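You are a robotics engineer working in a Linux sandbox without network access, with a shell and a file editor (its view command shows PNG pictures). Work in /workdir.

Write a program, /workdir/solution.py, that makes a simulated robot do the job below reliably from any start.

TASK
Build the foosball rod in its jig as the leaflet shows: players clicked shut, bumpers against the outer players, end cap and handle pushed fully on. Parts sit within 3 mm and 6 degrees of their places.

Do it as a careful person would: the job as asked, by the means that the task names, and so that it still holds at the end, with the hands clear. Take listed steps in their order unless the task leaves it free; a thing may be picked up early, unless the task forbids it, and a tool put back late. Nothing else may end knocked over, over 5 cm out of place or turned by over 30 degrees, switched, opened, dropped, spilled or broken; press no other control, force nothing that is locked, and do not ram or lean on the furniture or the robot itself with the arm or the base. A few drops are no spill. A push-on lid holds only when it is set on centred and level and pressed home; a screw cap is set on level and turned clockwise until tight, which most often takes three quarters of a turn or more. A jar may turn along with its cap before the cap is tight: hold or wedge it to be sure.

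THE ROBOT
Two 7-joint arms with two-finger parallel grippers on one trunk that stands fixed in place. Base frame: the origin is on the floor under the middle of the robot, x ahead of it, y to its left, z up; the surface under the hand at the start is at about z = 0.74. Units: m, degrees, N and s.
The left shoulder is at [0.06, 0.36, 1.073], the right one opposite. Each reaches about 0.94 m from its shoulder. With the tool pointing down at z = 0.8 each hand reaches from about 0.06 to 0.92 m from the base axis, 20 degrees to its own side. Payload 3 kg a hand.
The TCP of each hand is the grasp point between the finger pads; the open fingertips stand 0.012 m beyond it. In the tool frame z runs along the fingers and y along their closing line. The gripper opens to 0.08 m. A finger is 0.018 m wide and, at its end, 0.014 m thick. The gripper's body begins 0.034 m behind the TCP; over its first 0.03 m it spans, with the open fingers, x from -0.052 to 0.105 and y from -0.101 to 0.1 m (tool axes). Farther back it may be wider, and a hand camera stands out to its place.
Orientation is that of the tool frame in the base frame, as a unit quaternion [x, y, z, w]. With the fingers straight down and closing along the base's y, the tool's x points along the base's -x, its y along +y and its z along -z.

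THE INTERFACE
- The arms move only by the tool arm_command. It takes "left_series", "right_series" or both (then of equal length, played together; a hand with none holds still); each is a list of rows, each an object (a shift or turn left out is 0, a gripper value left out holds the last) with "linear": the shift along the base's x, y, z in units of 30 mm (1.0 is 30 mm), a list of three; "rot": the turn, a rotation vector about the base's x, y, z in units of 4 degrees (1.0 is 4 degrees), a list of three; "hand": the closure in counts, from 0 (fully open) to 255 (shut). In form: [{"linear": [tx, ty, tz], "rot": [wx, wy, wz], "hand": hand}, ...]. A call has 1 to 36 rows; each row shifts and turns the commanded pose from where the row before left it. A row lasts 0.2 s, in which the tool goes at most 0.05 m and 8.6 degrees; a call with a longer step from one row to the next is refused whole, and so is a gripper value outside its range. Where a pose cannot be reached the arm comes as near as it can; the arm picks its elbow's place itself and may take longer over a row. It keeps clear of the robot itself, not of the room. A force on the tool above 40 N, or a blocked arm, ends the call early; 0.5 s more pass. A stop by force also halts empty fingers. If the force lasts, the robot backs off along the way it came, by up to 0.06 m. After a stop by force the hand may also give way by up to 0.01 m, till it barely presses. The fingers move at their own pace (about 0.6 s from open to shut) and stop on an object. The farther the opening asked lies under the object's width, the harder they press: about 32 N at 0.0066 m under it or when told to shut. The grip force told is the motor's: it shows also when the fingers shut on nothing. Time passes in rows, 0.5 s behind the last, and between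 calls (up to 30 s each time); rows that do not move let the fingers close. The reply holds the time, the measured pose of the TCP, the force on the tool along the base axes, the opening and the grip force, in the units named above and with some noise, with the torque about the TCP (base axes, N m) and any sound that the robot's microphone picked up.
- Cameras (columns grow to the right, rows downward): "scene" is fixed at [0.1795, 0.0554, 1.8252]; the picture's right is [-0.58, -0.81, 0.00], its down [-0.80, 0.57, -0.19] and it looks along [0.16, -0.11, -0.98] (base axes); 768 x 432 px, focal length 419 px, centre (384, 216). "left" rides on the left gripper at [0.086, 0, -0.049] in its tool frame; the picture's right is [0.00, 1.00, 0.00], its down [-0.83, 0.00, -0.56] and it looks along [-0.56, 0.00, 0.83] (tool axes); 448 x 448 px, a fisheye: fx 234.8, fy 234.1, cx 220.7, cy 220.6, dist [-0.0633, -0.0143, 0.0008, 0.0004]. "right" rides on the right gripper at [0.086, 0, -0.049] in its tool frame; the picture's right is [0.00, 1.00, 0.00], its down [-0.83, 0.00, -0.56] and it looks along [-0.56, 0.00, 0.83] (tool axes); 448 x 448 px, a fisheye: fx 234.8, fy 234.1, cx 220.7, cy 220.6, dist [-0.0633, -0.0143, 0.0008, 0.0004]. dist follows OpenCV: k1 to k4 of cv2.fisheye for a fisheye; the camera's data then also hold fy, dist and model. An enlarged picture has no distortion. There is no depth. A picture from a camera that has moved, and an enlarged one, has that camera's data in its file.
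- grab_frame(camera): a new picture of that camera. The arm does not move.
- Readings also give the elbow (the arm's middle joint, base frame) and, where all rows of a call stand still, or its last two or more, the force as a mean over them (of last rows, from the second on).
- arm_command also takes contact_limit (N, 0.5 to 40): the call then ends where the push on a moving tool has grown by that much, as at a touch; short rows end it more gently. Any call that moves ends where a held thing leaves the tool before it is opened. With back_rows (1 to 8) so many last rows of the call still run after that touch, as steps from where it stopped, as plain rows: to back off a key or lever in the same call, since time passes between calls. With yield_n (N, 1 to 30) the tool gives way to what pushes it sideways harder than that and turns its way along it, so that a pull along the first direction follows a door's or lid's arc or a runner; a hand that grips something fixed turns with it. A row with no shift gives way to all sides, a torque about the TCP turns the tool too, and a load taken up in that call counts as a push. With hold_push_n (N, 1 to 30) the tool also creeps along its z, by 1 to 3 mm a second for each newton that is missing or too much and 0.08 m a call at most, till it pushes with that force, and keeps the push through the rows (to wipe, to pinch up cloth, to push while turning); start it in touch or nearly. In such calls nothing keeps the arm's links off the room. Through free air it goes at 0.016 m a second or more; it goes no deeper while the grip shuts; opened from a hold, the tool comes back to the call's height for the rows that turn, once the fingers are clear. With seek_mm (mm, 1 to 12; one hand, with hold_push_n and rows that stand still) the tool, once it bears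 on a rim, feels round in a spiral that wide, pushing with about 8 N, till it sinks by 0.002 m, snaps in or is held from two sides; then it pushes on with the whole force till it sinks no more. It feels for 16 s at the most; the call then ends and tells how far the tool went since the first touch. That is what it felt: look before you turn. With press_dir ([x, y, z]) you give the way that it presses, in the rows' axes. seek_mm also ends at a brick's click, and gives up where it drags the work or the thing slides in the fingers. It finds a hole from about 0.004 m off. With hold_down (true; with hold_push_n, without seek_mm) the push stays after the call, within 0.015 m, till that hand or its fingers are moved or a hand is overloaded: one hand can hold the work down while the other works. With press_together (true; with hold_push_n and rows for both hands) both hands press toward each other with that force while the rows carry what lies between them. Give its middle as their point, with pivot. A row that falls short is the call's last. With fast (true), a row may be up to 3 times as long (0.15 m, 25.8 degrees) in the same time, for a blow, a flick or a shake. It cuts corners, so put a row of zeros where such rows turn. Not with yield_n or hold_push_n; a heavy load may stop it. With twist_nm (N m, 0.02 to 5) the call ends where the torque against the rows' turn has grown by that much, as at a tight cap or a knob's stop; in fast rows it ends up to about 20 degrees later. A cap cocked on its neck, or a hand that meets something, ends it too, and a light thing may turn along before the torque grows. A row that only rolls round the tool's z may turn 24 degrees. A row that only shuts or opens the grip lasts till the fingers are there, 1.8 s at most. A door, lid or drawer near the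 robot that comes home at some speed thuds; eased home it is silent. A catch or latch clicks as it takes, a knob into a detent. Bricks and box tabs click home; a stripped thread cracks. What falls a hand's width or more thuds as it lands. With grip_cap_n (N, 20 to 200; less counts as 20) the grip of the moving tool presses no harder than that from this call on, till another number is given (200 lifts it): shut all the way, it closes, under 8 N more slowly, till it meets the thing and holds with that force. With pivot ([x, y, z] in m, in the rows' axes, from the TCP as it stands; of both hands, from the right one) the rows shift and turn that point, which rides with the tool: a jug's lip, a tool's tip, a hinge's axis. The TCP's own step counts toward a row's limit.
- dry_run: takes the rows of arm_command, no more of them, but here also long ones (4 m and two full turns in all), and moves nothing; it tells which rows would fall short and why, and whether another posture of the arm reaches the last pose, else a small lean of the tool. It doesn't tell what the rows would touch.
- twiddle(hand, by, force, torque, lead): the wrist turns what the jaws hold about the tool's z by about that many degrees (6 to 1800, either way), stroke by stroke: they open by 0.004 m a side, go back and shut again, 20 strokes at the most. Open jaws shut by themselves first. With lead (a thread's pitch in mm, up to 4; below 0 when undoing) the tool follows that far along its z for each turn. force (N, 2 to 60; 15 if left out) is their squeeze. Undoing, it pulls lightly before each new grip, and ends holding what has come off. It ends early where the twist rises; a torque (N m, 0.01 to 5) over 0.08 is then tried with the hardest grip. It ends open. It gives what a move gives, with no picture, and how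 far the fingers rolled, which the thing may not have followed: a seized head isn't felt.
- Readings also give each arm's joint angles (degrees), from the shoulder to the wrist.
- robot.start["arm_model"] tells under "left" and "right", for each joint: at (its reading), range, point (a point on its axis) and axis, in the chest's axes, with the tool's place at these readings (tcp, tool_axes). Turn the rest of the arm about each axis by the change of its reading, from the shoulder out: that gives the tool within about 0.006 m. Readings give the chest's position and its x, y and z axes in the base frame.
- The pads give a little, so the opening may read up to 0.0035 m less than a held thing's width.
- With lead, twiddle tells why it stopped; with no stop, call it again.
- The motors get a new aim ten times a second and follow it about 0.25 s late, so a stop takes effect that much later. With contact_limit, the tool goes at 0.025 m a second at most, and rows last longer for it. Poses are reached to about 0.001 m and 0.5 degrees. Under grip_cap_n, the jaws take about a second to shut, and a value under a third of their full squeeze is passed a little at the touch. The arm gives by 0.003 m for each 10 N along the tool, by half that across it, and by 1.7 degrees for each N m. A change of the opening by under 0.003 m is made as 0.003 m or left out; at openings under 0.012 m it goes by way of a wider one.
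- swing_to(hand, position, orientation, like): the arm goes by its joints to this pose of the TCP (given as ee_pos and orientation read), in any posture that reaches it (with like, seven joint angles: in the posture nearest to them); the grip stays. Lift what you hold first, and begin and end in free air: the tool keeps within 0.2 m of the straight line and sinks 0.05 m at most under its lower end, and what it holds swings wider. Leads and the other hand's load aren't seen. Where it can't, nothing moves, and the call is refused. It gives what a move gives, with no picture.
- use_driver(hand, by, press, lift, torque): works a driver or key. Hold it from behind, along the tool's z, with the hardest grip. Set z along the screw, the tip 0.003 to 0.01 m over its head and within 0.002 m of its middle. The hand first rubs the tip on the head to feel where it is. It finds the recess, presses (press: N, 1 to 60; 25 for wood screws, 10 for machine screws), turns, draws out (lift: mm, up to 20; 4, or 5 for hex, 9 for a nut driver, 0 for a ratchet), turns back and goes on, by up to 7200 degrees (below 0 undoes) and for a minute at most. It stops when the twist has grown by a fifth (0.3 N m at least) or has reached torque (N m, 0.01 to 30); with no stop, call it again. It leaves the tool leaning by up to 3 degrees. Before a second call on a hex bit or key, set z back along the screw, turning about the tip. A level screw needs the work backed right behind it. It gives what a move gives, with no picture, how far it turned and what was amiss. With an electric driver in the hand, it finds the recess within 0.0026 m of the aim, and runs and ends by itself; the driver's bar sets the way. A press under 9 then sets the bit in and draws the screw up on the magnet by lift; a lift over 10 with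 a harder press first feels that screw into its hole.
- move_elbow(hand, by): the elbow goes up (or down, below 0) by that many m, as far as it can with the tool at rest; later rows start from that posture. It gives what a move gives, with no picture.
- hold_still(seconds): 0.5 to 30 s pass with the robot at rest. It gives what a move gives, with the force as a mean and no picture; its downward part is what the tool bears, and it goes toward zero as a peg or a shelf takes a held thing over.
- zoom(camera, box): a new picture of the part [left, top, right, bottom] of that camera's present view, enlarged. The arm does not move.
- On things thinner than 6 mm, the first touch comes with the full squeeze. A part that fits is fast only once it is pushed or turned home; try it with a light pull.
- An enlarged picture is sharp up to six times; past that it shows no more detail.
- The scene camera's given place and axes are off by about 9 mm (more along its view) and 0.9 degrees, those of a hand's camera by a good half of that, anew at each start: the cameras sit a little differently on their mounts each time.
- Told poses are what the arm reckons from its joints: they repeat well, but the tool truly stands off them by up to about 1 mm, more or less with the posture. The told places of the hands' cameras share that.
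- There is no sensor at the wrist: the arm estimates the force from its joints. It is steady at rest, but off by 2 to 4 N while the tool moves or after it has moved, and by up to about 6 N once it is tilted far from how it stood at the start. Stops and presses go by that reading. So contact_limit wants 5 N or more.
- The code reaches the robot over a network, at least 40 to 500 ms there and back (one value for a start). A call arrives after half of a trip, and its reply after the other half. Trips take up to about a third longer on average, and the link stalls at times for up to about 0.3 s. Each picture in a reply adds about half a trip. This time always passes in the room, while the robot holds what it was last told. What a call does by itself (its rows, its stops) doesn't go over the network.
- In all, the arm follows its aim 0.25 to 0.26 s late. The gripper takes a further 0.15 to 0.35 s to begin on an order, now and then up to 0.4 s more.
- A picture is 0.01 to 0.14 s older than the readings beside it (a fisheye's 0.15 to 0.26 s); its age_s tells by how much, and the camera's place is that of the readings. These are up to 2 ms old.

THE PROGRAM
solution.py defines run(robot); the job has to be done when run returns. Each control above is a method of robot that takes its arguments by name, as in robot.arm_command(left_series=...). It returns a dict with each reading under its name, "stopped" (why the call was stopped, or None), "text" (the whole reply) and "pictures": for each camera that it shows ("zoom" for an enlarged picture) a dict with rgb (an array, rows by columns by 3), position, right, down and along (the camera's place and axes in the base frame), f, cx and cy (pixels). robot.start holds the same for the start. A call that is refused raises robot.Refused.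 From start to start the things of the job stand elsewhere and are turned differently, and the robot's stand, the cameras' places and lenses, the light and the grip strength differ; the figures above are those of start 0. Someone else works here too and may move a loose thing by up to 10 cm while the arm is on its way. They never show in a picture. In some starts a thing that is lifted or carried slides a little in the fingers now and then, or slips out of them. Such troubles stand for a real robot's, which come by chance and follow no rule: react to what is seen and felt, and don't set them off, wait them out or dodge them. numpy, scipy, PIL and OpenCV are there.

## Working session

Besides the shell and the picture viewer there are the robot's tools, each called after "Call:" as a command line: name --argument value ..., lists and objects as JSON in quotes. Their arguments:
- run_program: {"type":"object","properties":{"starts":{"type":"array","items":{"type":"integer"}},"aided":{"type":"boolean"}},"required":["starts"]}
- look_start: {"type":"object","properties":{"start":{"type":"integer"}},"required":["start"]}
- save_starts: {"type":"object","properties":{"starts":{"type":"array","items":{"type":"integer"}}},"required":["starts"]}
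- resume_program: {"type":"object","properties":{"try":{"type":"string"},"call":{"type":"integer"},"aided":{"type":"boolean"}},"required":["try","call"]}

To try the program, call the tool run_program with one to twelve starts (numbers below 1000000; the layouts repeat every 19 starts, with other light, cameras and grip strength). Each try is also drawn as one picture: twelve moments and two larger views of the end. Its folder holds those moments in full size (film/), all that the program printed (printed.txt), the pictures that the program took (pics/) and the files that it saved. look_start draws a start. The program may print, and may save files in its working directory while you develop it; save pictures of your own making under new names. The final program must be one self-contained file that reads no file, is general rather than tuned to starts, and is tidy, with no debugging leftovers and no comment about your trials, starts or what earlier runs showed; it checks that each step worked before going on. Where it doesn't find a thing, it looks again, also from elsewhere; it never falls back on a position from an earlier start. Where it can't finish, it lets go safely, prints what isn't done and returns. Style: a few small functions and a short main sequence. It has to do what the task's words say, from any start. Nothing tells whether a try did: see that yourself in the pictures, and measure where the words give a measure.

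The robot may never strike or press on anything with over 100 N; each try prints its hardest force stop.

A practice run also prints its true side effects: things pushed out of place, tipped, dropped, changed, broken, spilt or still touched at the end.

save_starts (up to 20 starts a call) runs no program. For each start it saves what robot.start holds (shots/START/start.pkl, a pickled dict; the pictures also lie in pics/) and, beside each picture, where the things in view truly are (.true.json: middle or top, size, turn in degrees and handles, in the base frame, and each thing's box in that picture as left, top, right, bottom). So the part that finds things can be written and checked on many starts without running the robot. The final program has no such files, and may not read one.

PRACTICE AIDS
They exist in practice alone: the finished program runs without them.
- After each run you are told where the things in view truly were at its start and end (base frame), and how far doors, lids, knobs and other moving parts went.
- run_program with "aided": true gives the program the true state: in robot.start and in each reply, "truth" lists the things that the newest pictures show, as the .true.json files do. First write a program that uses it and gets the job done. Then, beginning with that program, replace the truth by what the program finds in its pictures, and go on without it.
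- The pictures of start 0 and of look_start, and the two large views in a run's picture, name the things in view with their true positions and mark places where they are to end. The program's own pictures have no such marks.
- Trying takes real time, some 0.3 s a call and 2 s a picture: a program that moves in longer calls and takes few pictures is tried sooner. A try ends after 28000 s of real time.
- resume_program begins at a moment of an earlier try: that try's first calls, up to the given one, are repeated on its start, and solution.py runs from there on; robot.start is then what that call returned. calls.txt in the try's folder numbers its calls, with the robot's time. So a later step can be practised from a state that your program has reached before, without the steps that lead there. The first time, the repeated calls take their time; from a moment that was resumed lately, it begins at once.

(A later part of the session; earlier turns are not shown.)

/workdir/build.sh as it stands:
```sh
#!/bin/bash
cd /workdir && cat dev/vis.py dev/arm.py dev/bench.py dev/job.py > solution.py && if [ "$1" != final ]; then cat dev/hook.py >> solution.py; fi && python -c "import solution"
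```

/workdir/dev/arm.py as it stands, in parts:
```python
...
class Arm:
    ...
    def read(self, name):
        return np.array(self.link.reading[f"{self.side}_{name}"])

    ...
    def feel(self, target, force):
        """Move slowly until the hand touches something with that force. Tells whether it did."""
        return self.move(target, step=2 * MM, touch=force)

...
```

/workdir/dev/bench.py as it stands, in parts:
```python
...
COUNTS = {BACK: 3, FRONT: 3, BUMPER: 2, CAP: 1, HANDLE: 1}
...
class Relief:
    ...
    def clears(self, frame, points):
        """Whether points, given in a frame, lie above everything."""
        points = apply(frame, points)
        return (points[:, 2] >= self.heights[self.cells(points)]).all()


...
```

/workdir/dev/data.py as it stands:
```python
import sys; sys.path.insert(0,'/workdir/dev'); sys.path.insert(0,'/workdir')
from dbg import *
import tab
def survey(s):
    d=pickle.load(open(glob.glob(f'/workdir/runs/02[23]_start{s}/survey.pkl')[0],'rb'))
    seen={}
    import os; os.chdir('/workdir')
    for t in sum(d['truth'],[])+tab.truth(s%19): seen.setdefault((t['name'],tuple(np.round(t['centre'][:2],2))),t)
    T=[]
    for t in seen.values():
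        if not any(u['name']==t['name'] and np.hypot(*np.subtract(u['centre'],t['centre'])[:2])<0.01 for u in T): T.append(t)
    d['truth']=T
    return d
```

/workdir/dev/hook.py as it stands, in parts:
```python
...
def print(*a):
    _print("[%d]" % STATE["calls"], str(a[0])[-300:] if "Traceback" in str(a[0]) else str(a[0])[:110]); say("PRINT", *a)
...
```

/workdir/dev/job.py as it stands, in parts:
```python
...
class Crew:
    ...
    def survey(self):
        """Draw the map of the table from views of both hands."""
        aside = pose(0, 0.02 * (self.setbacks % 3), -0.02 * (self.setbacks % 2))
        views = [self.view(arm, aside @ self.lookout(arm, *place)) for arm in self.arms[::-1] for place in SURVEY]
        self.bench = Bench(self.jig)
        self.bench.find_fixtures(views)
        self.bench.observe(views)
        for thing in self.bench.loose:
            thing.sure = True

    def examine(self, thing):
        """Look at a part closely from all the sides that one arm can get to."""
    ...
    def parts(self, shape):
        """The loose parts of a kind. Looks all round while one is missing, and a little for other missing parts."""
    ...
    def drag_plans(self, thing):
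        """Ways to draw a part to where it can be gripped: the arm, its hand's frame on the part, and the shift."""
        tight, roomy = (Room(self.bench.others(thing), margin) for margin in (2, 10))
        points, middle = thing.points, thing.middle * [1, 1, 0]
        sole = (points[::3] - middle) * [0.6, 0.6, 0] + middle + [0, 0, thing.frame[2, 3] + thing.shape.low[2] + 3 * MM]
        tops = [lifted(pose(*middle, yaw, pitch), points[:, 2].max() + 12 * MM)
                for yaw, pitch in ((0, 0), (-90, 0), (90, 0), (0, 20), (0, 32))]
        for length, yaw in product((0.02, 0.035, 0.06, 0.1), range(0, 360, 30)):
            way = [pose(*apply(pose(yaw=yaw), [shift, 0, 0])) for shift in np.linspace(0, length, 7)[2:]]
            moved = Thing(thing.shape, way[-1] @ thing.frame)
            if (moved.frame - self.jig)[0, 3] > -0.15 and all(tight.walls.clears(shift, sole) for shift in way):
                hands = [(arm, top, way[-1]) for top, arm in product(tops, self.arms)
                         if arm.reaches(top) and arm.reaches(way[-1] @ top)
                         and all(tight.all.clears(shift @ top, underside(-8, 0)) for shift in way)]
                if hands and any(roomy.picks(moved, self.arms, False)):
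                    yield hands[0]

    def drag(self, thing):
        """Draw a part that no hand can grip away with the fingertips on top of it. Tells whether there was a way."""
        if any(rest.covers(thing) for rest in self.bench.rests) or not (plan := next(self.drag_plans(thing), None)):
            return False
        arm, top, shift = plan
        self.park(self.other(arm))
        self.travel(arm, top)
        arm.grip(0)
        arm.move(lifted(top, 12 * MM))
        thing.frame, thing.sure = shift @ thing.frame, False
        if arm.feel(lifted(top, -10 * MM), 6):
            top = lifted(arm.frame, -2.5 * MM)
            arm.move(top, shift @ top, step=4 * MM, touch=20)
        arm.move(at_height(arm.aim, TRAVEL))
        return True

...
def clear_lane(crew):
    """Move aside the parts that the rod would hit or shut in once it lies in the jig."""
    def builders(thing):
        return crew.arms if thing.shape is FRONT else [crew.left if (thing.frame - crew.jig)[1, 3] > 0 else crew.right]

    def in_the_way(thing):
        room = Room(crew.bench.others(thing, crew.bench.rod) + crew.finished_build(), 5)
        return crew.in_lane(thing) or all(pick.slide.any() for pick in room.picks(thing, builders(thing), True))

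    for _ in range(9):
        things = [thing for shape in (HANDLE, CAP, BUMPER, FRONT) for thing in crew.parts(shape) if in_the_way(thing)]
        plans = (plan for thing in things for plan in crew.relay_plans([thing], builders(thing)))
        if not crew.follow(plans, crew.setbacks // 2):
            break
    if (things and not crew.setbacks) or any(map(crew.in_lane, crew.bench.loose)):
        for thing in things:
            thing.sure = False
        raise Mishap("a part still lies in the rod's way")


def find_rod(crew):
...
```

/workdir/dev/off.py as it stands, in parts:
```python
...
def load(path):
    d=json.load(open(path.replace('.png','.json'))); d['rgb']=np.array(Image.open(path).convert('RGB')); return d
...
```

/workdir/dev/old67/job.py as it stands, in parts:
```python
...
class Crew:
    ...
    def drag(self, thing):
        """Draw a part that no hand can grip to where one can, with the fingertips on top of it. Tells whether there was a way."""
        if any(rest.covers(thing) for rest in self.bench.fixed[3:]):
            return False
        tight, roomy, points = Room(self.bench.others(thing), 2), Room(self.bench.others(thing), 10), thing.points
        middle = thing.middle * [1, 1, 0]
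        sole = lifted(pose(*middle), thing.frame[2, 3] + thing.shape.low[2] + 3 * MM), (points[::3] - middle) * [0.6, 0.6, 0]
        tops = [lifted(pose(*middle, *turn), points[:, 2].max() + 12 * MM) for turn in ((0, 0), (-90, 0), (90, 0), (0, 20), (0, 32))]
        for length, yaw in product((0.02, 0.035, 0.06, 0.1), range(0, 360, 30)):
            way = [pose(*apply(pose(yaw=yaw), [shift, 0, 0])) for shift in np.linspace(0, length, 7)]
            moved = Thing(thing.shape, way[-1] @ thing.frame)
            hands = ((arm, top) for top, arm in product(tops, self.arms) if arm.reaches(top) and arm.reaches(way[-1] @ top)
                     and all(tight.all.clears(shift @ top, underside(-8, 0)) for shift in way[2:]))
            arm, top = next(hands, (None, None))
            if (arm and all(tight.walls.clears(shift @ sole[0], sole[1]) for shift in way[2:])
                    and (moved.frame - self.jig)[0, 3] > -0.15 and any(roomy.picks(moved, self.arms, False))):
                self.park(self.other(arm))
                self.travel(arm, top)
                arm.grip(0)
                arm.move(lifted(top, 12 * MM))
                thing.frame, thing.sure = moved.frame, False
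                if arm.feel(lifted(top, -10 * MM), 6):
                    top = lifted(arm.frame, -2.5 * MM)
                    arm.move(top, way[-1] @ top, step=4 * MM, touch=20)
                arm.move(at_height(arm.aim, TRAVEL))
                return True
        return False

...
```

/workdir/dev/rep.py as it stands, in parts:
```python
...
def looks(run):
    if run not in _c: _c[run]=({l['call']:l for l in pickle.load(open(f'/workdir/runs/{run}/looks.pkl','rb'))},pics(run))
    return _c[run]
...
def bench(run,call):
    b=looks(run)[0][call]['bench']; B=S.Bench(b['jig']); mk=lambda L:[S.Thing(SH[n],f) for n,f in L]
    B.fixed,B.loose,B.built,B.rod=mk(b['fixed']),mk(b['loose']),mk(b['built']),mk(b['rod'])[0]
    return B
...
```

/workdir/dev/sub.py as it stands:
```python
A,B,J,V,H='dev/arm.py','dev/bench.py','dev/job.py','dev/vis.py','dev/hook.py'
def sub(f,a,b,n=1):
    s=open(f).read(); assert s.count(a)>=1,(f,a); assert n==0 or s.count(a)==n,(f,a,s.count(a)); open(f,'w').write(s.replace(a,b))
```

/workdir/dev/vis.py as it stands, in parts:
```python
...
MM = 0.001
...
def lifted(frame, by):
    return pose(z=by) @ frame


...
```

```bash
cd /workdir && grep -E "^\[([4-9][0-9]|1[0-9][0-9]) " runs/087_start1006/log.txt | cut -c1-200 | head -90; sed -n 1,200p dev/hook.py | head -120
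```

```text
[42 86s]   new player back [-10.3 470.1   0.   43.2   0.    0. ] err [ 0.  -0.2  0. ] yaw 0.3 tilt 0
[42 86s]   new player back [-176.5  246.     0.   142.1    0.     0. ] err [0.4 0.4 0. ] yaw 0.1 tilt 0
[42 86s]   new player front [-121.1   -8.     0.    79.1    0.     0. ] err [0.4 0.1 0.5] yaw 0.2 tilt 0
[42 86s]   new player front [-115.1 -184.8    0.   -95.6    0.     0. ] err [0.  0.9 0.5] yaw 0.5 tilt 0
[42 86s]   new player front [-123.6 -399.4    0.  -130.6    0.     0. ] err [0.5 0.5 0.5] yaw 0.5 tilt 0
[42 86s]   new handle [  -0.2 -345.8   20.   102.     0.     0. ] err [-1.  -0.8 -0. ] yaw -1.0 tilt 90
[42 86s]   new end cap [  -8.7  317.1   15.5 -116.4    0.     0. ] err [-0.4  0.  -0.5] yaw -1.3 tilt 89
[42 86s]   new bumper [ -45.5  239.3   17.  -111.4    0.     0. ] err [-0.2  0.2 -0. ] yaw 3.7 tilt 90
[42 86s]   new bumper [ -20.7 -245.    17.   100.9    0.     0. ] err [ 0.4 -0.1 -0. ] yaw -1.0 tilt 90
[42 86s]   new bumper [ 187.   398.8   12.  -118.3    0.     0. ] err [232.2 160.1  -5. ] yaw -3.2 tilt 90
[42 86s] STEP player back
[47 100s]   new player back [-141.1 -122.     0.   140.4    0.     0. ] err [  36.  -367.9    0. ] yaw -1.6 tilt 0
[47 100s]   new bumper [ 134.6 -134.4   12.    76.7    0.     0. ] err [155.6 110.7  -5. ] yaw -25.2 tilt 90
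[55 118s] examine player back [-141.1 -122.     0.   140.4    0.     0. ] 4 views
[55 118s]   -> player back  LOST [-141.1 -122.     0.   140.4    0.     0. ] err [  36.  -367.9    0. ] yaw -1.6 tilt 0
[63 139s] examine bumper [ 134.6 -134.4   12.    76.7    0.     0. ] 4 views
[63 139s]   -> bumper  LOST [ 134.6 -134.4   12.    76.7    0.     0. ] err [155.6 110.7  -5. ] yaw -25.2 tilt 90
[68 154s]   new player back [159.7 316.1   0.  -96.7   0.    0. ] err [-12.6 -35.8   0. ] yaw 20.3 tilt 0
[76 173s] examine player back [159.7 316.1   0.  -96.7   0.    0. ] 4 views
[76 173s]   -> player back   [ 168.3  352.4    0.  -117.5    0.     0. ] err [ 0.1 -0.8  0. ] yaw -0.4 tilt 0
[76 173s] take player back [-176.5  246.     0.   142.1    0.     0. ] right grip [2.5 0. ] open 46 slide [0. 0. 0.]
[82 189s]   fit take player back d [-0.2  0.3  0.  -0.1  0.   0. ] share 0.61 err [-0.1  0.4  0. ] yaw 0.3 tilt 0
[85 194s]   feel 8 False r left [ 0.4  0.1 -0.3] F [0.3 0.1 0.9]
[91 206s]   fit look_at_load player back d [-0.4  0.7 -0.9  0.  -0.7 -0.1] share 0.60 err [ 0.9  1.1 -0.8] yaw 0.4 tilt 0
[91 206s]   fit look_at_load player back d [ 5.6  0.8 -0.9  0.  -0.7 -0.1] share 0.60 err [ 0.9  1.1 -0.8] yaw 0.4 tilt 0
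[91 206s]   fit look_at_load player back d [-6.2  0.7 -1.   0.  -0.8 -0.2] share 0.61 err [ 1.1  1.1 -0.9] yaw 0.4 tilt 0
[91 206s]   fit jig_in jig d [-0.5  0.4  0.4 -0.   0.   0. ] share 0.89 
[93 210s]   feel 7 False r left [ 0.7 -0.1  2. ] F [-1.9 -1.6  4.2]
[98 215s]   fit confirm player back d [ 0.   0.   0.2 -0.1 -0.7 -0.2] share 0.76 err [-0.1  1.   0. ] yaw -0.0 tilt 0
[98 215s]   fit jig_in jig d [-0.3 -0.1  0.4 -0.   0.   0. ] share 0.85 
[98 215s] STEP player back
[98 215s] take player back [-10.3 470.1   0.   43.2   0.    0. ] left grip [2.5 0. ] open 46 slide [0. 0. 0.]
[104 227s]   fit take player back d [0.  0.1 0.  0.  0.  0. ] share 0.74 err [-0.8  0.4  0. ] yaw -0.1 tilt 0
[106 231s]   feel 8 False l left [-0.4 -0.6 -0.1] F [-1.4  0.2  0.6]
[112 243s]   fit look_at_load player back d [-0.   0.8 -1.8 -0.3 -0.9  0.1] share 0.71 err [ 0.7  0.8 -0.3] yaw -0.4 tilt 0
[112 243s]   fit look_at_load player back d [ 5.9  0.8 -1.8 -0.2 -0.9  0.1] share 0.71 err [ 0.6  0.8 -0.2] yaw -0.4 tilt 0
[112 243s]   fit look_at_load player back d [-6.   0.8 -1.8 -0.3 -0.9  0.2] share 0.71 err [ 0.7  0.8 -0.3] yaw -0.4 tilt 0
[112 243s]   fit jig_in jig d [ 1.3  2.4 -1.  -0.1  0.   0. ] share 0.71 
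[116 250s]   feel 7 True l left [-0.9 -1.4  2.7] F [-0.8 -2.8  0. ]
[121 256s]   fit confirm player back d [ 0.2  0.9 -0.   0.  -0.1 -0.5] share 0.71 err [-0.3  1.2 -0. ] yaw -0.1 tilt 0
[121 256s]   fit jig_in jig d [-0.1  0.5  0.4  0.   0.   0. ] share 0.85 
[121 256s] STEP player back
[121 256s] drag player back
[125 266s]   feel 6 True l left [ 1.1  1.2 22.8] F [-0.8  0.6  0.4]
[126 272s]   feel 20 False l left [-1.9 -1.1  1. ] F [ 0.8 -0.8  1.5]
[136 291s] examine player back [  81.8  402.5    0.  -117.5    0.     0. ] 4 views
[136 291s]   -> player back  LOST [  81.8  402.5    0.  -117.5    0.     0. ] err [-86.5  49.2   0. ] yaw 0.6 tilt 0
[138 297s]   new player back [ 168.8  351.9    0.  -117.4    0.     0. ] err [ 0.5 -1.2  0. ] yaw 0.7 tilt 0
[146 317s] examine player back [ 168.8  351.9    0.  -117.4    0.     0. ] 4 views
[146 317s]   -> player back  LOST [ 168.8  351.9    0.  -117.4    0.     0. ] err [ 0.5 -1.2  0. ] yaw 0.7 tilt 0
[148 325s]   gone bumper [ 187.   398.8   12.  -118.3    0.     0. ]
[148 325s]   new player back [ 167.8  351.9    0.  -117.6    0.     0. ] err [-0.4 -1.3  0. ] yaw 0.5 tilt 0
[156 342s] examine player back [ 167.8  351.9    0.  -117.6    0.     0. ] 4 views
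[156 342s]   -> player back   [ 167.7  352.5    0.  -117.9    0.     0. ] err [-0.5 -0.7  0. ] yaw 0.2 tilt 0
[156 342s] drag player back
[160 354s]   feel 6 True l left [-0.1  0.7 14.5] F [0.3 1.1 0.1]
[161 360s]   feel 20 False l left [-0.1 -0.5  2.4] F [-0.2 -2.1  5.6]
[171 380s] examine player back [  81.2  402.6    0.  -117.9    0.     0. ] 4 views
[171 380s]   -> player back   [  81.5  402.6    0.  -117.8    0.     0. ] err [ 0.2 -0.7  0. ] yaw -0.7 tilt 0
[171 380s] take player back [  81.5  402.6    0.  -117.8    0.     0. ] left grip [2.5 0. ] open 46 slide [0. 0. 0.]
[176 392s]   fit take player back d [0.4 0.5 0.  0.2 0.  0. ] share 0.69 err [ 0.6 -1.1  0. ] yaw -0.7 tilt 0
[181 400s]   feel 8 False l left [-0.2  0.5  0.7] F [-0.5 -0.1  1.1]
[187 411s]   fit look_at_load player back d [ 1.2  1.  -0.6  0.2 -0.5 -0.2] share 0.70 err [-0.   0.6 -0.2] yaw -0.0 tilt 0
[187 411s]   fit look_at_load player back d [ 7.1  1.  -0.6  0.2 -0.4 -0.2] share 0.71 err [-0.1  0.6 -0.2] yaw -0.0 tilt 0
[187 411s]   fit look_at_load player back d [-4.8  1.  -0.7  0.2 -0.5 -0.2] share 0.70 err [ 0.   0.6 -0.3] yaw 0.0 tilt 0
[187 411s]   fit jig_in jig d [ 1.2  0.8 -0.6 -0.1  0.   0. ] share 0.82 
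[192 418s]   feel 7 True l left [-0.6  0.2  3. ] F [-1.5  0.1  1.4]
[197 423s]   fit confirm player back d [-0.2  0.7  0.3 -0.2 -0.4 -0.2] share 0.67 err [-0.3  1.   0.2] yaw -0.3 tilt 0
[197 423s]   fit jig_in jig d [-0.4  0.4  0.1  0.   0.   0. ] share 0.75 
[197 423s] STEP making room for the rod
[197 423s] take handle [   2.6 -346.    20.   102.     0.     0. ] right grip [0. 0.] open 46 slide [0. 0. 0.]


# ---------------- development hooks ----------------
import pickle, time, traceback
np.set_printoptions(suppress=True, linewidth=200)
TRUE = {BACK: "player back", FRONT: "striped player front", BUMPER: "rubber bumper", CAP: "end cap", HANDLE: "rod handle", ROD: "steel rod"}
STATE = {}
def six(T): return np.round(numbers(T) * [1000, 1000, 1000, 1, 1, 1], 1)
def say(*a):
    link = STATE["crew"].link
    with open("log.txt", "a") as f: _print("[%d %.0fs]" % (STATE["calls"], link.reading["time"]), *a, file=f)
import builtins
_print = builtins.print
def print(*a):
    _print("[%d]" % STATE["calls"], str(a[0])[-300:] if "Traceback" in str(a[0]) else str(a[0])[:110]); say("PRINT", *a)
def vs_truth(shape, frame):
    c = apply(frame, [-0.012 if shape in (BACK, FRONT) else 0, 0, {BACK: 0.008, FRONT: 0.0055}.get(shape, 0)])
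    T = [t for t in STATE["crew"].link.reading.get("truth") or [] if t["name"] == TRUE.get(shape)]
    if not T: return ""
    t = min(T, key=lambda t: np.linalg.norm(c - t["centre"]))
    return "err %s yaw %.1f tilt %s" % (np.round((c - t["centre"]) * 1000, 1), (numbers(frame)[3] - t["yaw"] + 45) % 90 - 45, t.get("tilt"))
_call = Link.call
def call(self, control, **a):
    try: r = _call(self, control, **a)
    except Mishap as m: say("  REFUSED", m); raise
    STATE["calls"] += 1
    extra = [l for l in r["text"].split("\n") if l.strip() and not l.startswith(("left", "right", "chest", "time", "truth", "stopped in", "stops so far"))]
    for l in r["text"].split("\n"):
        if "out of reach" in l: side = l.split()[0]; say("  REACH", l[:6], l[l.find("("):][:110], np.round(r[side + "_ee_pos"], 2), np.round(r[side + "_joint angles"]))
    if control == "swing_to": say("swing", a["hand"], np.round(r[a["hand"] + "_joint angles"]))
    if control == "arm_command" and (extra or (r["stopped"] and "as much as was asked" not in r["stopped"])): say("  note", extra, r["stopped"])
    return r
Link.call = call
_refine = refine
def refine(shape, frame, views, slack, *a, **k):
    out = _refine(shape, frame, views, slack, *a, **k)
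    who = sys._getframe(1).f_code.co_name
    if who == "<listcomp>": who = sys._getframe(2).f_code.co_name
    if who not in ("fit", "attitude", "<dictcomp>", "find_fixtures", "find_rod"): say("  fit", who, shape.name, "d", six(inv(frame) @ out[0]), "share %.2f" % out[1], vs_truth(shape, out[0]))
    return out
import sys
_play = Link.play
def play(self, paths, touch=None):
    out = _play(self, paths, touch)
    if touch: say("  feel", touch, out, *["%s left %s F %s" % (arm.side[0], six(inv(p[-1]) @ arm.frame)[:3], arm.read("contact_force")) for arm, p in paths.items()])
    return out
Link.play = play
def traced(owner, name, describe):
    f = getattr(owner, name)
    def g(*a, **k):
        say(name, describe(*a, **k)); return f(*a, **k)
    setattr(owner, name, g)
traced(Crew, "take", lambda c, t, p: f"{t.shape.name} {six(inv(c.jig) @ t.frame)} {p.arm.side} grip {six(p.grip.frame)[[0, 3]]} open {p.grip.opening} slide {np.round(p.slide * 1000)}")
traced(Crew, "lay_down", lambda c, a, s: f"{a.load.shape.name} {six(inv(c.jig) @ s) if s is not None else None}")
traced(Crew, "drag", lambda c, t: t.shape.name)
traced(Crew, "hand_over", lambda c, a: a.side)
traced(Crew, "tip_out", lambda c, a, l: a.side)
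_examine = Bench.examine
def examine(self, t, views):
    say("examine", t.shape.name, six(inv(self.jig) @ t.frame), len(views), "views"); LOOKS[-1]["examine"] = (len(views), self.loose.index(t)); _examine(self, t, views)
    say("  ->", t.shape.name, "stray" * t.stray, "LOST" * (t not in self.loose), six(inv(self.jig) @ t.frame @ t.shape.tilt), vs_truth(t.shape.kind, t.frame @ t.shape.tilt))
Bench.examine = examine
traced(Crew, "recover", lambda c: "")
_observe = Bench.observe
def observe(self, views, **a):
    before = list(self.loose); _observe(self, views, **a)
    for t in before:
        if t not in self.loose: say("  gone", t.shape.name, six(inv(self.jig) @ t.frame))
    for t in self.loose:
        if t not in before: say("  new", t.shape.name, six(inv(self.jig) @ t.frame), vs_truth(t.shape, t.frame))
Bench.observe = observe
_attempt = Crew.attempt
def attempt(self, what, step, *a):
    say("STEP", what)
    return _attempt(self, what, step, *a)
Crew.attempt = attempt
_init = Crew.__init__
def init(self, robot):
    _init(self, robot); STATE.update(crew=self, calls=0)
Crew.__init__ = init
LOOKS = []
_look = Arm.look
def look(self):
    v = _look(self); c = STATE["crew"]; b = c.bench
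    pack = lambda L: [(t.shape.name, t.frame) for t in L if t]
    LOOKS.append(dict(call=STATE["calls"], side=self.side, mount=self.mount, hand=self.frame, width=float(self.read("gripper_width")), jig=self.jig,
                      who=sys._getframe(1).f_code.co_name, load=self.load and (self.load.shape.name, self.held), truth=self.link.reading.get("truth"),
                      bench=b and dict(jig=b.jig, fixed=pack(b.fixed), loose=pack(b.loose), built=pack(b.built), rod=pack([b.rod]))))
    return v
Arm.look = look
_run = run
def tally():
    c = STATE["crew"]
    if "truth" not in c.link.robot.start: return
    T = c.link.call("grab_frame", camera="scene")["truth"]
    J = np.round(c.jig[:3, 3], 2)
    rows = sorted((round((t["centre"][1] - J[1]) * 1000), t["name"].split()[-1], round((t["centre"][0] - J[0]) * 1000), round((t["centre"][2] - 0.74) * 1000))
                  for t in T if t["name"] in TRUE.values())
    want = {"back": ((-130, 0, 130), -12, 38), "front": ((-130, 0, 130), -12, 47), "rod": ((0,), 0, 41), "bumper": ((-156, 156), 0, 40.5), "cap": ((336,), 0, 40.5), "handle": ((-337,), 0, 41)}
    errs = [np.linalg.norm([min(abs(y - w) for w in want[n][0]), x - want[n][1], z - want[n][2]]) for y, n, x, z in rows]
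    say("RESULT", len(rows), "worst %.1f" % max(errs), "clicks", c.link.clicks, rows)
_still = still_on
def still_on(crew, arm, thing):
    out = _still(crew, arm, thing); say("still_on", thing.shape.name, out, six(inv(arm.jig) @ thing.frame)[:3]); return out
_press = press_home
def press_home(crew, shapes, *a):
    say("press_home", shapes[0].name); _press(crew, shapes, *a)
def run(robot):
    try: _run(robot); tally()
    except Exception: print(traceback.format_exc())
    say("END"); pickle.dump(LOOKS, open("looks.pkl", "wb"))
```

```bash
cd /workdir && cat > /tmp/t1.py <<'EOF'
import pickle,sys,numpy as np
L=pickle.load(open('/workdir/runs/087_start1006/looks.pkl','rb'))
last={}
for l in L:
    for t in l['truth'] or []:
        if t['name'] in('steel rod','rod rest'):
            k=(tuple(np.round(t['centre'],3)),round(t['yaw']))
            if last.get(t['name'])!=k: print(l['call'],l['side'],l['who'],t['name'],k,np.round(l['hand'][:3,3],3)); last[t['name']]=k
EOF
python /tmp/t1.py | head -30; grep -E "^\[([0-9]|[1-4][0-9]) " runs/087_start1006/log.txt | cut -c1-200 | head -40
```

```text
5 left view steel rod ((np.float64(0.747), np.float64(-0.087), np.float64(0.768)), -5) [ 0.418 -0.051  1.017]
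5 left view rod rest ((np.float64(0.747), np.float64(-0.087), np.float64(0.754)), -95) [ 0.418 -0.051  1.017]
130 left view steel rod ((np.float64(0.727), np.float64(-0.082), np.float64(0.759)), -172) [0.693 0.262 0.862]
130 left view rod rest ((np.float64(0.711), np.float64(-0.084), np.float64(0.754)), -86) [0.693 0.262 0.862]
187 left look_at_load steel rod ((np.float64(0.752), np.float64(-0.324), np.float64(0.776)), -158) [ 0.612 -0.02   0.801]
187 left look_at_load rod rest ((np.float64(0.734), np.float64(-0.33), np.float64(0.773)), -73) [ 0.612 -0.02   0.801]
197 left confirm steel rod ((np.float64(0.752), np.float64(-0.321), np.float64(0.767)), -160) [ 0.612 -0.019  0.818]
197 left confirm rod rest ((np.float64(0.736), np.float64(-0.327), np.float64(0.762)), -74) [ 0.612 -0.019  0.818]
416 left view steel rod ((np.float64(0.763), np.float64(-0.316), np.float64(0.763)), -162) [0.669 0.101 0.999]
416 left view rod rest ((np.float64(0.746), np.float64(-0.322), np.float64(0.761)), -75) [0.669 0.101 0.999]
457 left view steel rod ((np.float64(0.761), np.float64(-0.317), np.float64(0.759)), -164) [0.669 0.101 0.999]
457 left view rod rest ((np.float64(0.745), np.float64(-0.321), np.float64(0.754)), -78) [0.669 0.101 0.999]
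499 left view steel rod ((np.float64(0.755), np.float64(-0.319), np.float64(0.759)), -164) [0.67  0.102 0.999]
499 left view rod rest ((np.float64(0.74), np.float64(-0.323), np.float64(0.754)), -78) [0.67  0.102 0.999]
541 left view steel rod ((np.float64(0.745), np.float64(-0.32), np.float64(0.759)), -166) [0.669 0.102 0.999]
541 left view rod rest ((np.float64(0.73), np.float64(-0.325), np.float64(0.754)), -79) [0.669 0.102 0.999]
583 left view steel rod ((np.float64(0.743), np.float64(-0.319), np.float64(0.76)), -166) [0.669 0.101 0.999]
583 left view rod rest ((np.float64(0.727), np.float64(-0.325), np.float64(0.754)), -80) [0.669 0.101 0.999]
625 left view steel rod ((np.float64(0.742), np.float64(-0.319), np.float64(0.76)), -166) [0.669 0.102 0.999]
664 left view steel rod ((np.float64(0.742), np.float64(-0.318), np.float64(0.76)), -166) [0.669 0.101 0.999]
702 left view steel rod ((np.float64(0.742), np.float64(-0.317), np.float64(0.76)), -166) [0.669 0.102 1.   ]
[0 0s] STEP finding the jig
[2 6s] swing left [-22.  13.  -2. 115.   0.  52. -24.]
[5 16s]   fit find_jig jig d [ 8.2 -8.3  0.   0.   0.   0. ] share 0.47 
[16 38s]   fit calibrate jig d [ 1.4  3.5  0.  -0.2  0.   0. ] share 0.86 
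[16 38s]   fit calibrate jig d [-0.  0.  0. -0.  0.  0.] share 0.87 
[16 38s] STEP finding the jig
[29 64s]   fit calibrate jig d [0.3 0.8 0.  0.3 0.  0. ] share 0.81 
[29 64s]   fit calibrate jig d [-0.1 -0.   0.   0.   0.   0. ] share 0.83 
[29 64s] STEP finding the parts
[42 86s]   new player back [-10.3 470.1   0.   43.2   0.    0. ] err [ 0.  -0.2  0. ] yaw 0.3 tilt 0
[42 86s]   new player back [-176.5  246.     0.   142.1    0.     0. ] err [0.4 0.4 0. ] yaw 0.1 tilt 0
[42 86s]   new player front [-121.1   -8.     0.    79.1    0.     0. ] err [0.4 0.1 0.5] yaw 0.2 tilt 0
[42 86s]   new player front [-115.1 -184.8    0.   -95.6    0.     0. ] err [0.  0.9 0.5] yaw 0.5 tilt 0
[42 86s]   new player front [-123.6 -399.4    0.  -130.6    0.     0. ] err [0.5 0.5 0.5] yaw 0.5 tilt 0
[42 86s]   new handle [  -0.2 -345.8   20.   102.     0.     0. ] err [-1.  -0.8 -0. ] yaw -1.0 tilt 90
[42 86s]   new end cap [  -8.7  317.1   15.5 -116.4    0.     0. ] err [-0.4  0.  -0.5] yaw -1.3 tilt 89
[42 86s]   new bumper [ -45.5  239.3   17.  -111.4    0.     0. ] err [-0.2  0.2 -0. ] yaw 3.7 tilt 90
[42 86s]   new bumper [ -20.7 -245.    17.   100.9    0.     0. ] err [ 0.4 -0.1 -0. ] yaw -1.0 tilt 90
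[42 86s]   new bumper [ 187.   398.8   12.  -118.3    0.     0. ] err [232.2 160.1  -5. ] yaw -3.2 tilt 90
[42 86s] STEP player back
[47 100s]   new player back [-141.1 -122.     0.   140.4    0.     0. ] err [  36.  -367.9    0. ] yaw -1.6 tilt 0
[47 100s]   new bumper [ 134.6 -134.4   12.    76.7    0.     0. ] err [155.6 110.7  -5. ] yaw -25.2 tilt 90
```

```bash
cd /workdir && cat > /tmp/e3.py <<'EOF'
exec(open('dev/sub.py').read())
sub(J,'''        for thing in self.bench.loose:
            thing.sure = True

''','''        for thing in self.bench.loose:
            thing.sure = len(self.bench.parts(thing.shape)) <= COUNTS[thing.shape]

''')
sub(J,'''np.linspace(0, length, 7)[2:]]
''','''np.linspace(0, length, 7)]
''')
sub(J,'''all(tight.walls.clears(shift, sole) for shift in way):''','''all(tight.walls.clears(shift, sole) for shift in way[2:]):''')
sub(J,'''        thing.frame, thing.sure = shift @ thing.frame, False
        if arm.feel(lifted(top, -10 * MM), 6):
            top = lifted(arm.frame, -2.5 * MM)
''','''        thing.sure = False
        if arm.feel(lifted(top, -10 * MM), 6) and (arm.frame - top)[2, 3] < 8 * MM:
            thing.frame, top = shift @ thing.frame, lifted(arm.frame, -2.5 * MM)
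''')
EOF
python /tmp/e3.py; ./build.sh; cat dev/plan.py; grep -l "\] drag " runs/0[5-8]*/log.txt; grep -h -A3 "\] drag " runs/05[5-9]*/log.txt runs/0[6-8]*/log.txt | cut -c1-150 | head -60
```

```text
import sys,time,types,pickle; sys.path.insert(0,'/workdir/dev'); sys.path.insert(0,'/workdir')
from data import *
S=types.ModuleType('S'); exec(''.join(open(f'/workdir/dev/{n}.py').read() for n in ('vis','arm','bench','job')),S.__dict__)
NAMES={'player back':S.BACK,'striped player front':S.FRONT,'rubber bumper':S.BUMPER,'end cap':S.CAP,'rod handle':S.HANDLE}
class R: pass
import os
def layout(s):
    f=f'/tmp/lay{s}.pkl'
    if not os.path.exists(f):
        d=survey(s); exec('',{})
        pickle.dump((d['truth'],d['right'][0]),open(f,'wb'))
    return pickle.load(open(f,'rb'))
def make(s):
    truth,jig=layout(s); T={t['name']:t for t in truth}
    if s==22: jig=S.pose(*pickle.load(open('/workdir/dev/jigs.pkl','rb'))[3][:2,3],0.74) if 0 else jig
    jig=S.pose(round(jig[0,3],2),round(jig[1,3],2),0.74)
    r=R(); r.start=pickle.load(open(f'/workdir/shots/{s%19}/start.pkl','rb'))
    c=S.Crew(r); c.jig=c.left.jig=c.right.jig=jig; B=c.bench=S.Bench(jig)
    L=T['rod rest']; Rr=S.pose(*L['centre'][:2],0.74,L['yaw']+90); B.fixed+=[S.Thing(S.ROD_REST,Rr)]; B.rod=S.Thing(S.ROD,Rr@S.pose(z=0.028))
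    L=T['leaflet']; B.fixed.append(S.Thing(S.LEAFLET,S.pose(*L['centre'][:2],0.74,L['yaw']+90)@S.pose(-0.0965)))
    for n,sh in zip(('short parts rest','long parts rest'),S.RESTS): B.fixed.append(S.Thing(sh,S.pose(*T[n]['centre'][:2],0.74,T[n]['yaw'])))
    for t in truth:
        if t['name'] in NAMES:
            sh=NAMES[t['name']]
            if sh in (S.BACK,S.FRONT): F=S.pose(*t['centre'][:2],0.74,t['yaw']+90)@S.pose(0.012)
            else:
                near=min(B.fixed[3:],key=lambda f:np.linalg.norm(f.frame[:2,3]-t['centre'][:2]))
                F=S.pose(*t['centre'],six(near.frame)[3])
                if F[:2,0]@(jig-F)[:2,3]<0: F=F@S.pose(yaw=180)
            B.loose.append(S.Thing(sh,F))
    for t in B.loose: t.sure=True
    return c
def sim(s,c=None):
    c=c or make(s); B=c.bench; log=[]; jig=c.jig
    def take(thing,pick):
        log.append('%s%s(%d%s%s%s)'%(thing.shape.name.split()[-1][:3],pick.arm.side[0].upper(),round(pick.grip.frame[0,3]*1000),'f'*int(pick.grip.frame[0,0]<0),'n'*(pick.grip.opening-pick.grip.width<12),' slide%d'%round(np.linalg.norm(pick.slide)*1000) if pick.slide.any() else ''))
        B.loose.remove(thing); pick.arm.load=thing
    def lay(arm,spot):
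        log.append('->%s'%six(S.inv(jig)@spot)[[0,1,3]].astype(int)); arm.load.frame=spot; B.loose.append(arm.load); arm.load=None
    c.take,c.lay_down=take,lay
    try:
        for n in S.NESTS: c.fetch(S.BACK,jig@n,c.arms); B.built.append(S.Thing(S.BACK,jig@n))
        log.append('|'); S.clear_lane(c)
        for a in c.arms: h=six(S.rod_hold(c,a)); log.append('rod%d/%d'%(h[1],round(abs(h[5]))))
        B.rod.frame=jig@S.AXIS
        for n in S.NESTS[::-1]: c.fetch(S.FRONT,jig@n@S.pose(z=S.HALF),c.arms); B.built.append(S.Thing(S.FRONT,jig@n@S.pose(z=S.HALF)))
        for sh,a in ((S.BUMPER,c.left),(S.BUMPER,c.right),(S.CAP,c.left),(S.HANDLE,c.right)):
            g=jig@S.seat(sh,a.sign); c.fetch(sh,g,[a]); B.built.append(S.Thing(sh,g))
    except S.Mishap as m: log.append('!!!!! '+str(m))
    return log
if __name__=='__main__':
  for s in range(19,38):
    t0=time.time(); log=sim(s); print(s%19,*log,'%.0fs'%(time.time()-t0))
runs/054_start46/log.txt
runs/058_start66/log.txt
runs/084_start266/log.txt
runs/084_start375/log.txt
runs/087_start1006/log.txt
[483 777s] drag end cap
[488 788s]   feel 6 True l left [ 0.3  0.  22.7] F [2.2 1.2 2.6]
[489 794s]   feel 20 False l left [-0.8 -0.4 -0.9] F [ 0.4  1.2 -1.6]
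[499 810s] examine end cap [ 89.5 392.8  15.5 -96.4   0.    0. ] 4 views
--
[499 810s] drag end cap
[503 818s]   feel 6 True l left [ 0.4  0.4 22.6] F [ 0.9  2.2 -0.5]
[504 824s]   feel 20 False l left [-1.8 -1.2 -1.1] F [ 0.4  1.  -2.5]
[514 840s] examine end cap [ 88.4 391.5  15.5 -99.8   0.    0. ] 4 views
--
[514 840s] drag end cap
[518 849s]   feel 6 True l left [ 1.4  0.1 19.1] F [1.1 0.8 1.9]
[519 855s]   feel 20 False l left [-2.1 -0.3 -0.9] F [ 1.3  0.8 -2.7]
[529 871s] examine end cap [  88.4  392.8   16.8 -106.4    0.     0. ] 4 views
--
[529 871s] drag end cap
[533 880s]   feel 6 True l left [ 0.4  0.8 22. ] F [0.  1.3 1.2]
[534 883s]   feel 20 False l left [-0.6 -0.5 -0.7] F [-0.3  0.6 -2. ]
[535 884s] PRINT end cap and handle: there is no way to take a end cap
--
[551 908s] drag end cap
[555 917s]   feel 6 True l left [ 0.7  0.1 21.3] F [1.8 0.8 1.3]
[556 921s]   feel 20 False l left [ 0.4  0.1 -0.6] F [ 0.5 -0.9 -0.4]
[566 936s] examine end cap [-53.3 376.   15.5 -98.7   0.    0. ] 4 views
--
[566 936s] drag end cap
[570 945s]   feel 6 True l left [ 0.9 -0.  21.5] F [0.9 3.2 1.3]
[571 949s]   feel 20 False l left [-0.1  0.  -0.5] F [ 2.5  1.9 -1.7]
[581 965s] examine end cap [-61.  346.5  15.5 -97.8   0.    0. ] 4 views
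--
[581 965s] drag end cap
[585 974s]   feel 6 True l left [ 0.3  0.3 21.1] F [0.1 1.7 0.7]
[586 978s]   feel 20 False l left [ 0.3  0.  -0.5] F [ 1.6  1.1 -3. ]
[587 978s] PRINT end cap and handle: there is no way to take a end cap
--
[603 1003s] drag end cap
[607 1012s]   feel 6 True l left [-0.3  0.9 21.1] F [0.8 2.4 0.4]
[608 1016s]   feel 20 False l left [ 0.  -0.2  0.2] F [ 1.4  2.9 -1.7]
[618 1032s] examine end cap [-60.8 347.1  15.5 -96.5   0.    0. ] 4 views
--
[618 1032s] drag end cap
[622 1040s]   feel 6 True l left [ 0.2  0.3 20. ] F [-0.4  1.3  1.7]
[623 1044s]   feel 20 False l left [ 0.7 -0.2 -0.6] F [ 0.   0.9 -2.6]
[633 1060s] examine end cap [-60.7 347.   15.8 -89.6   0.    0. ] 4 views
--
[633 1060s] drag end cap
[637 1069s]   feel 6 True l left [ 1.  -0.  21.2] F [1.9 1.5 0. ]
[638 1073s]   feel 20 False l left [-0.6  0.2 -0.8] F [ 0.8  1.  -3.5]
[648 1088s] examine end cap [-60.4 347.1  15.5 -99.5   0.    0. ] 4 views
--
[648 1088s] drag end cap
[652 1098s]   feel 6 True l left [ 0.6 -0.2 21. ] F [1.2 1.1 0.6]
[653 1102s]   feel 20 False l left [-0.6  0.  -0.4] F [ 0.6  0.5 -2.8]
[654 1102s] PRINT end cap and handle: there is no way to take a end cap
--
[670 1127s] drag end cap
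[674 1136s]   feel 6 True l left [ 0.4  0.7 20.6] F [ 1.7  2.5 -0.4]
[675 1140s]   feel 20 False l left [ 0.2 -0.7 -0.5] F [ 0.5  2.  -1.7]
[685 1155s] examine end cap [-60.  347.3  15.5 -97.6   0.    0. ] 4 views
--
```

```bash
cd /workdir && for r in 054_start46 084_start266 084_start375; do echo == $r; grep -h -B3 -A6 "\] drag " runs/$r/log.txt | cut -c1-150 | head -24; done; grep -h "feel 30" runs/086*/log.txt | head -5
```

```text
== 054_start46
[90 137s] examine player front [-153.6 -368.9    0.    -0.9    0.     0. ] 3 views
[90 137s]   -> player front   [-153.1 -368.4    0.    -1.     0.     0. ] err [-1.2  1.   0.5] yaw 0.4 tilt 0
[90 137s] STATE picks 0 [ 258.8 -369.1  740.    -0.6    0.     0. ]
[90 137s] drag player front
[94 147s]   feel 6 True r left [-6.8  0.3 10.9] F [ 1.8 -0.7  1.2]
[95 150s]   feel 20 False r left [-1.7 -0.6  1.9] F [-2.7  0.4 12.1]
[96 151s] STATE dragged True
[103 161s] examine player front [-118.1 -368.7    0.    -1.     0.     0. ] 3 views
[103 161s]   -> player front   [-120.2 -369.9    0.    -1.2    0.     0. ] err [-0.4  0.8  0.5] yaw 0.2 tilt 0
[103 161s] STATE picks 2 [ 291.6 -370.4  740.    -0.8    0.     0. ]
== 084_start266
[322 552s]   new player front [ -69.9 -322.5    0.   -74.     0.     0. ] err [-0.4  0.2  0.5] yaw 0.1 tilt 0
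[330 568s] examine player front [ -69.9 -322.5    0.   -74.     0.     0. ] 4 views
[330 568s]   -> player front   [ -69.9 -322.4    0.   -73.6    0.     0. ] err [-0.5  0.2  0.5] yaw 0.5 tilt 0
[330 568s] drag player front
[334 582s]   feel 6 True r left [ 0.4  0.1 10.2] F [1.1 0.4 0.2]
[335 584s]   feel 20 False r left [ 1.5 -0.1  2.5] F [4.9 0.6 7.1]
[343 597s] examine player front [-104.9 -322.4    0.   -73.6    0.     0. ] 3 views
[343 597s]   -> player front   [ -99.4 -323.1    0.   -73.9    0.     0. ] err [1.  0.5 0.5] yaw 0.2 tilt 0
[343 597s] take player front [ -99.4 -323.1    0.   -73.9    0.     0. ] right grip [-57.   0.] open 38 slide [0. 0. 0.]
[348 609s]   fit take player front d [ 1.  -0.3  0.  -0.   0.   0. ] share 0.74 err [ 0.2 -0.9  0.5] yaw 0.0 tilt 0
== 084_start375
[335 588s]   note ['heard: snap'] stopped in row 12 (right hand): the force on the tool changed by as much as was asked; the commanded pose now lies o
[335 588s]   feel 30 True r left [ 0.3 -0.3 12.6] F [0.1 0.  1. ]
[336 589s] STEP player front
[336 589s] drag player front
[340 598s]   feel 6 True r left [ 0.5 -0.1 10.4] F [0.1 0.2 0.1]
[341 602s]   feel 20 False r left [ 2.  -0.1  2. ] F [1.9 1.6 5.1]
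[351 618s] examine player front [-120.2 -283.5    0.    94.6    0.     0. ] 4 views
[351 618s]   -> player front   [-117.7 -283.7    0.    94.5    0.     0. ] err [1.2 0.2 0.5] yaw -0.3 tilt 0
[351 618s] take player front [-117.7 -283.7    0.    94.5    0.     0. ] right grip [18.  0.] open 46 slide [0. 0. 0.]
[356 627s]   fit take player front d [ 0.   0.   0.  -0.1  0.   0. ] share 0.70 err [0.3 0.4 0.5] yaw -0.4 tilt 0
[268 501s]   feel 30 True l left [ 1.4 -0.4 12. ] F [-6.2  5.9 25.9]
[293 546s]   feel 30 True r left [ 1.4  0.3 12.3] F [-6.6 -5.2 26.3]
[315 585s]   feel 30 True r left [ 0.8  0.8 12.4] F [-7.8 -1.3 26.6]
[328 660s]   feel 30 True r left [ 0.5  0.3 12.6] F [ 1.1  0.3 -0.2]
[353 706s]   feel 30 True r left [ 0.5  0.3 12.6] F [ 0.1 -0.1  2.4]
```

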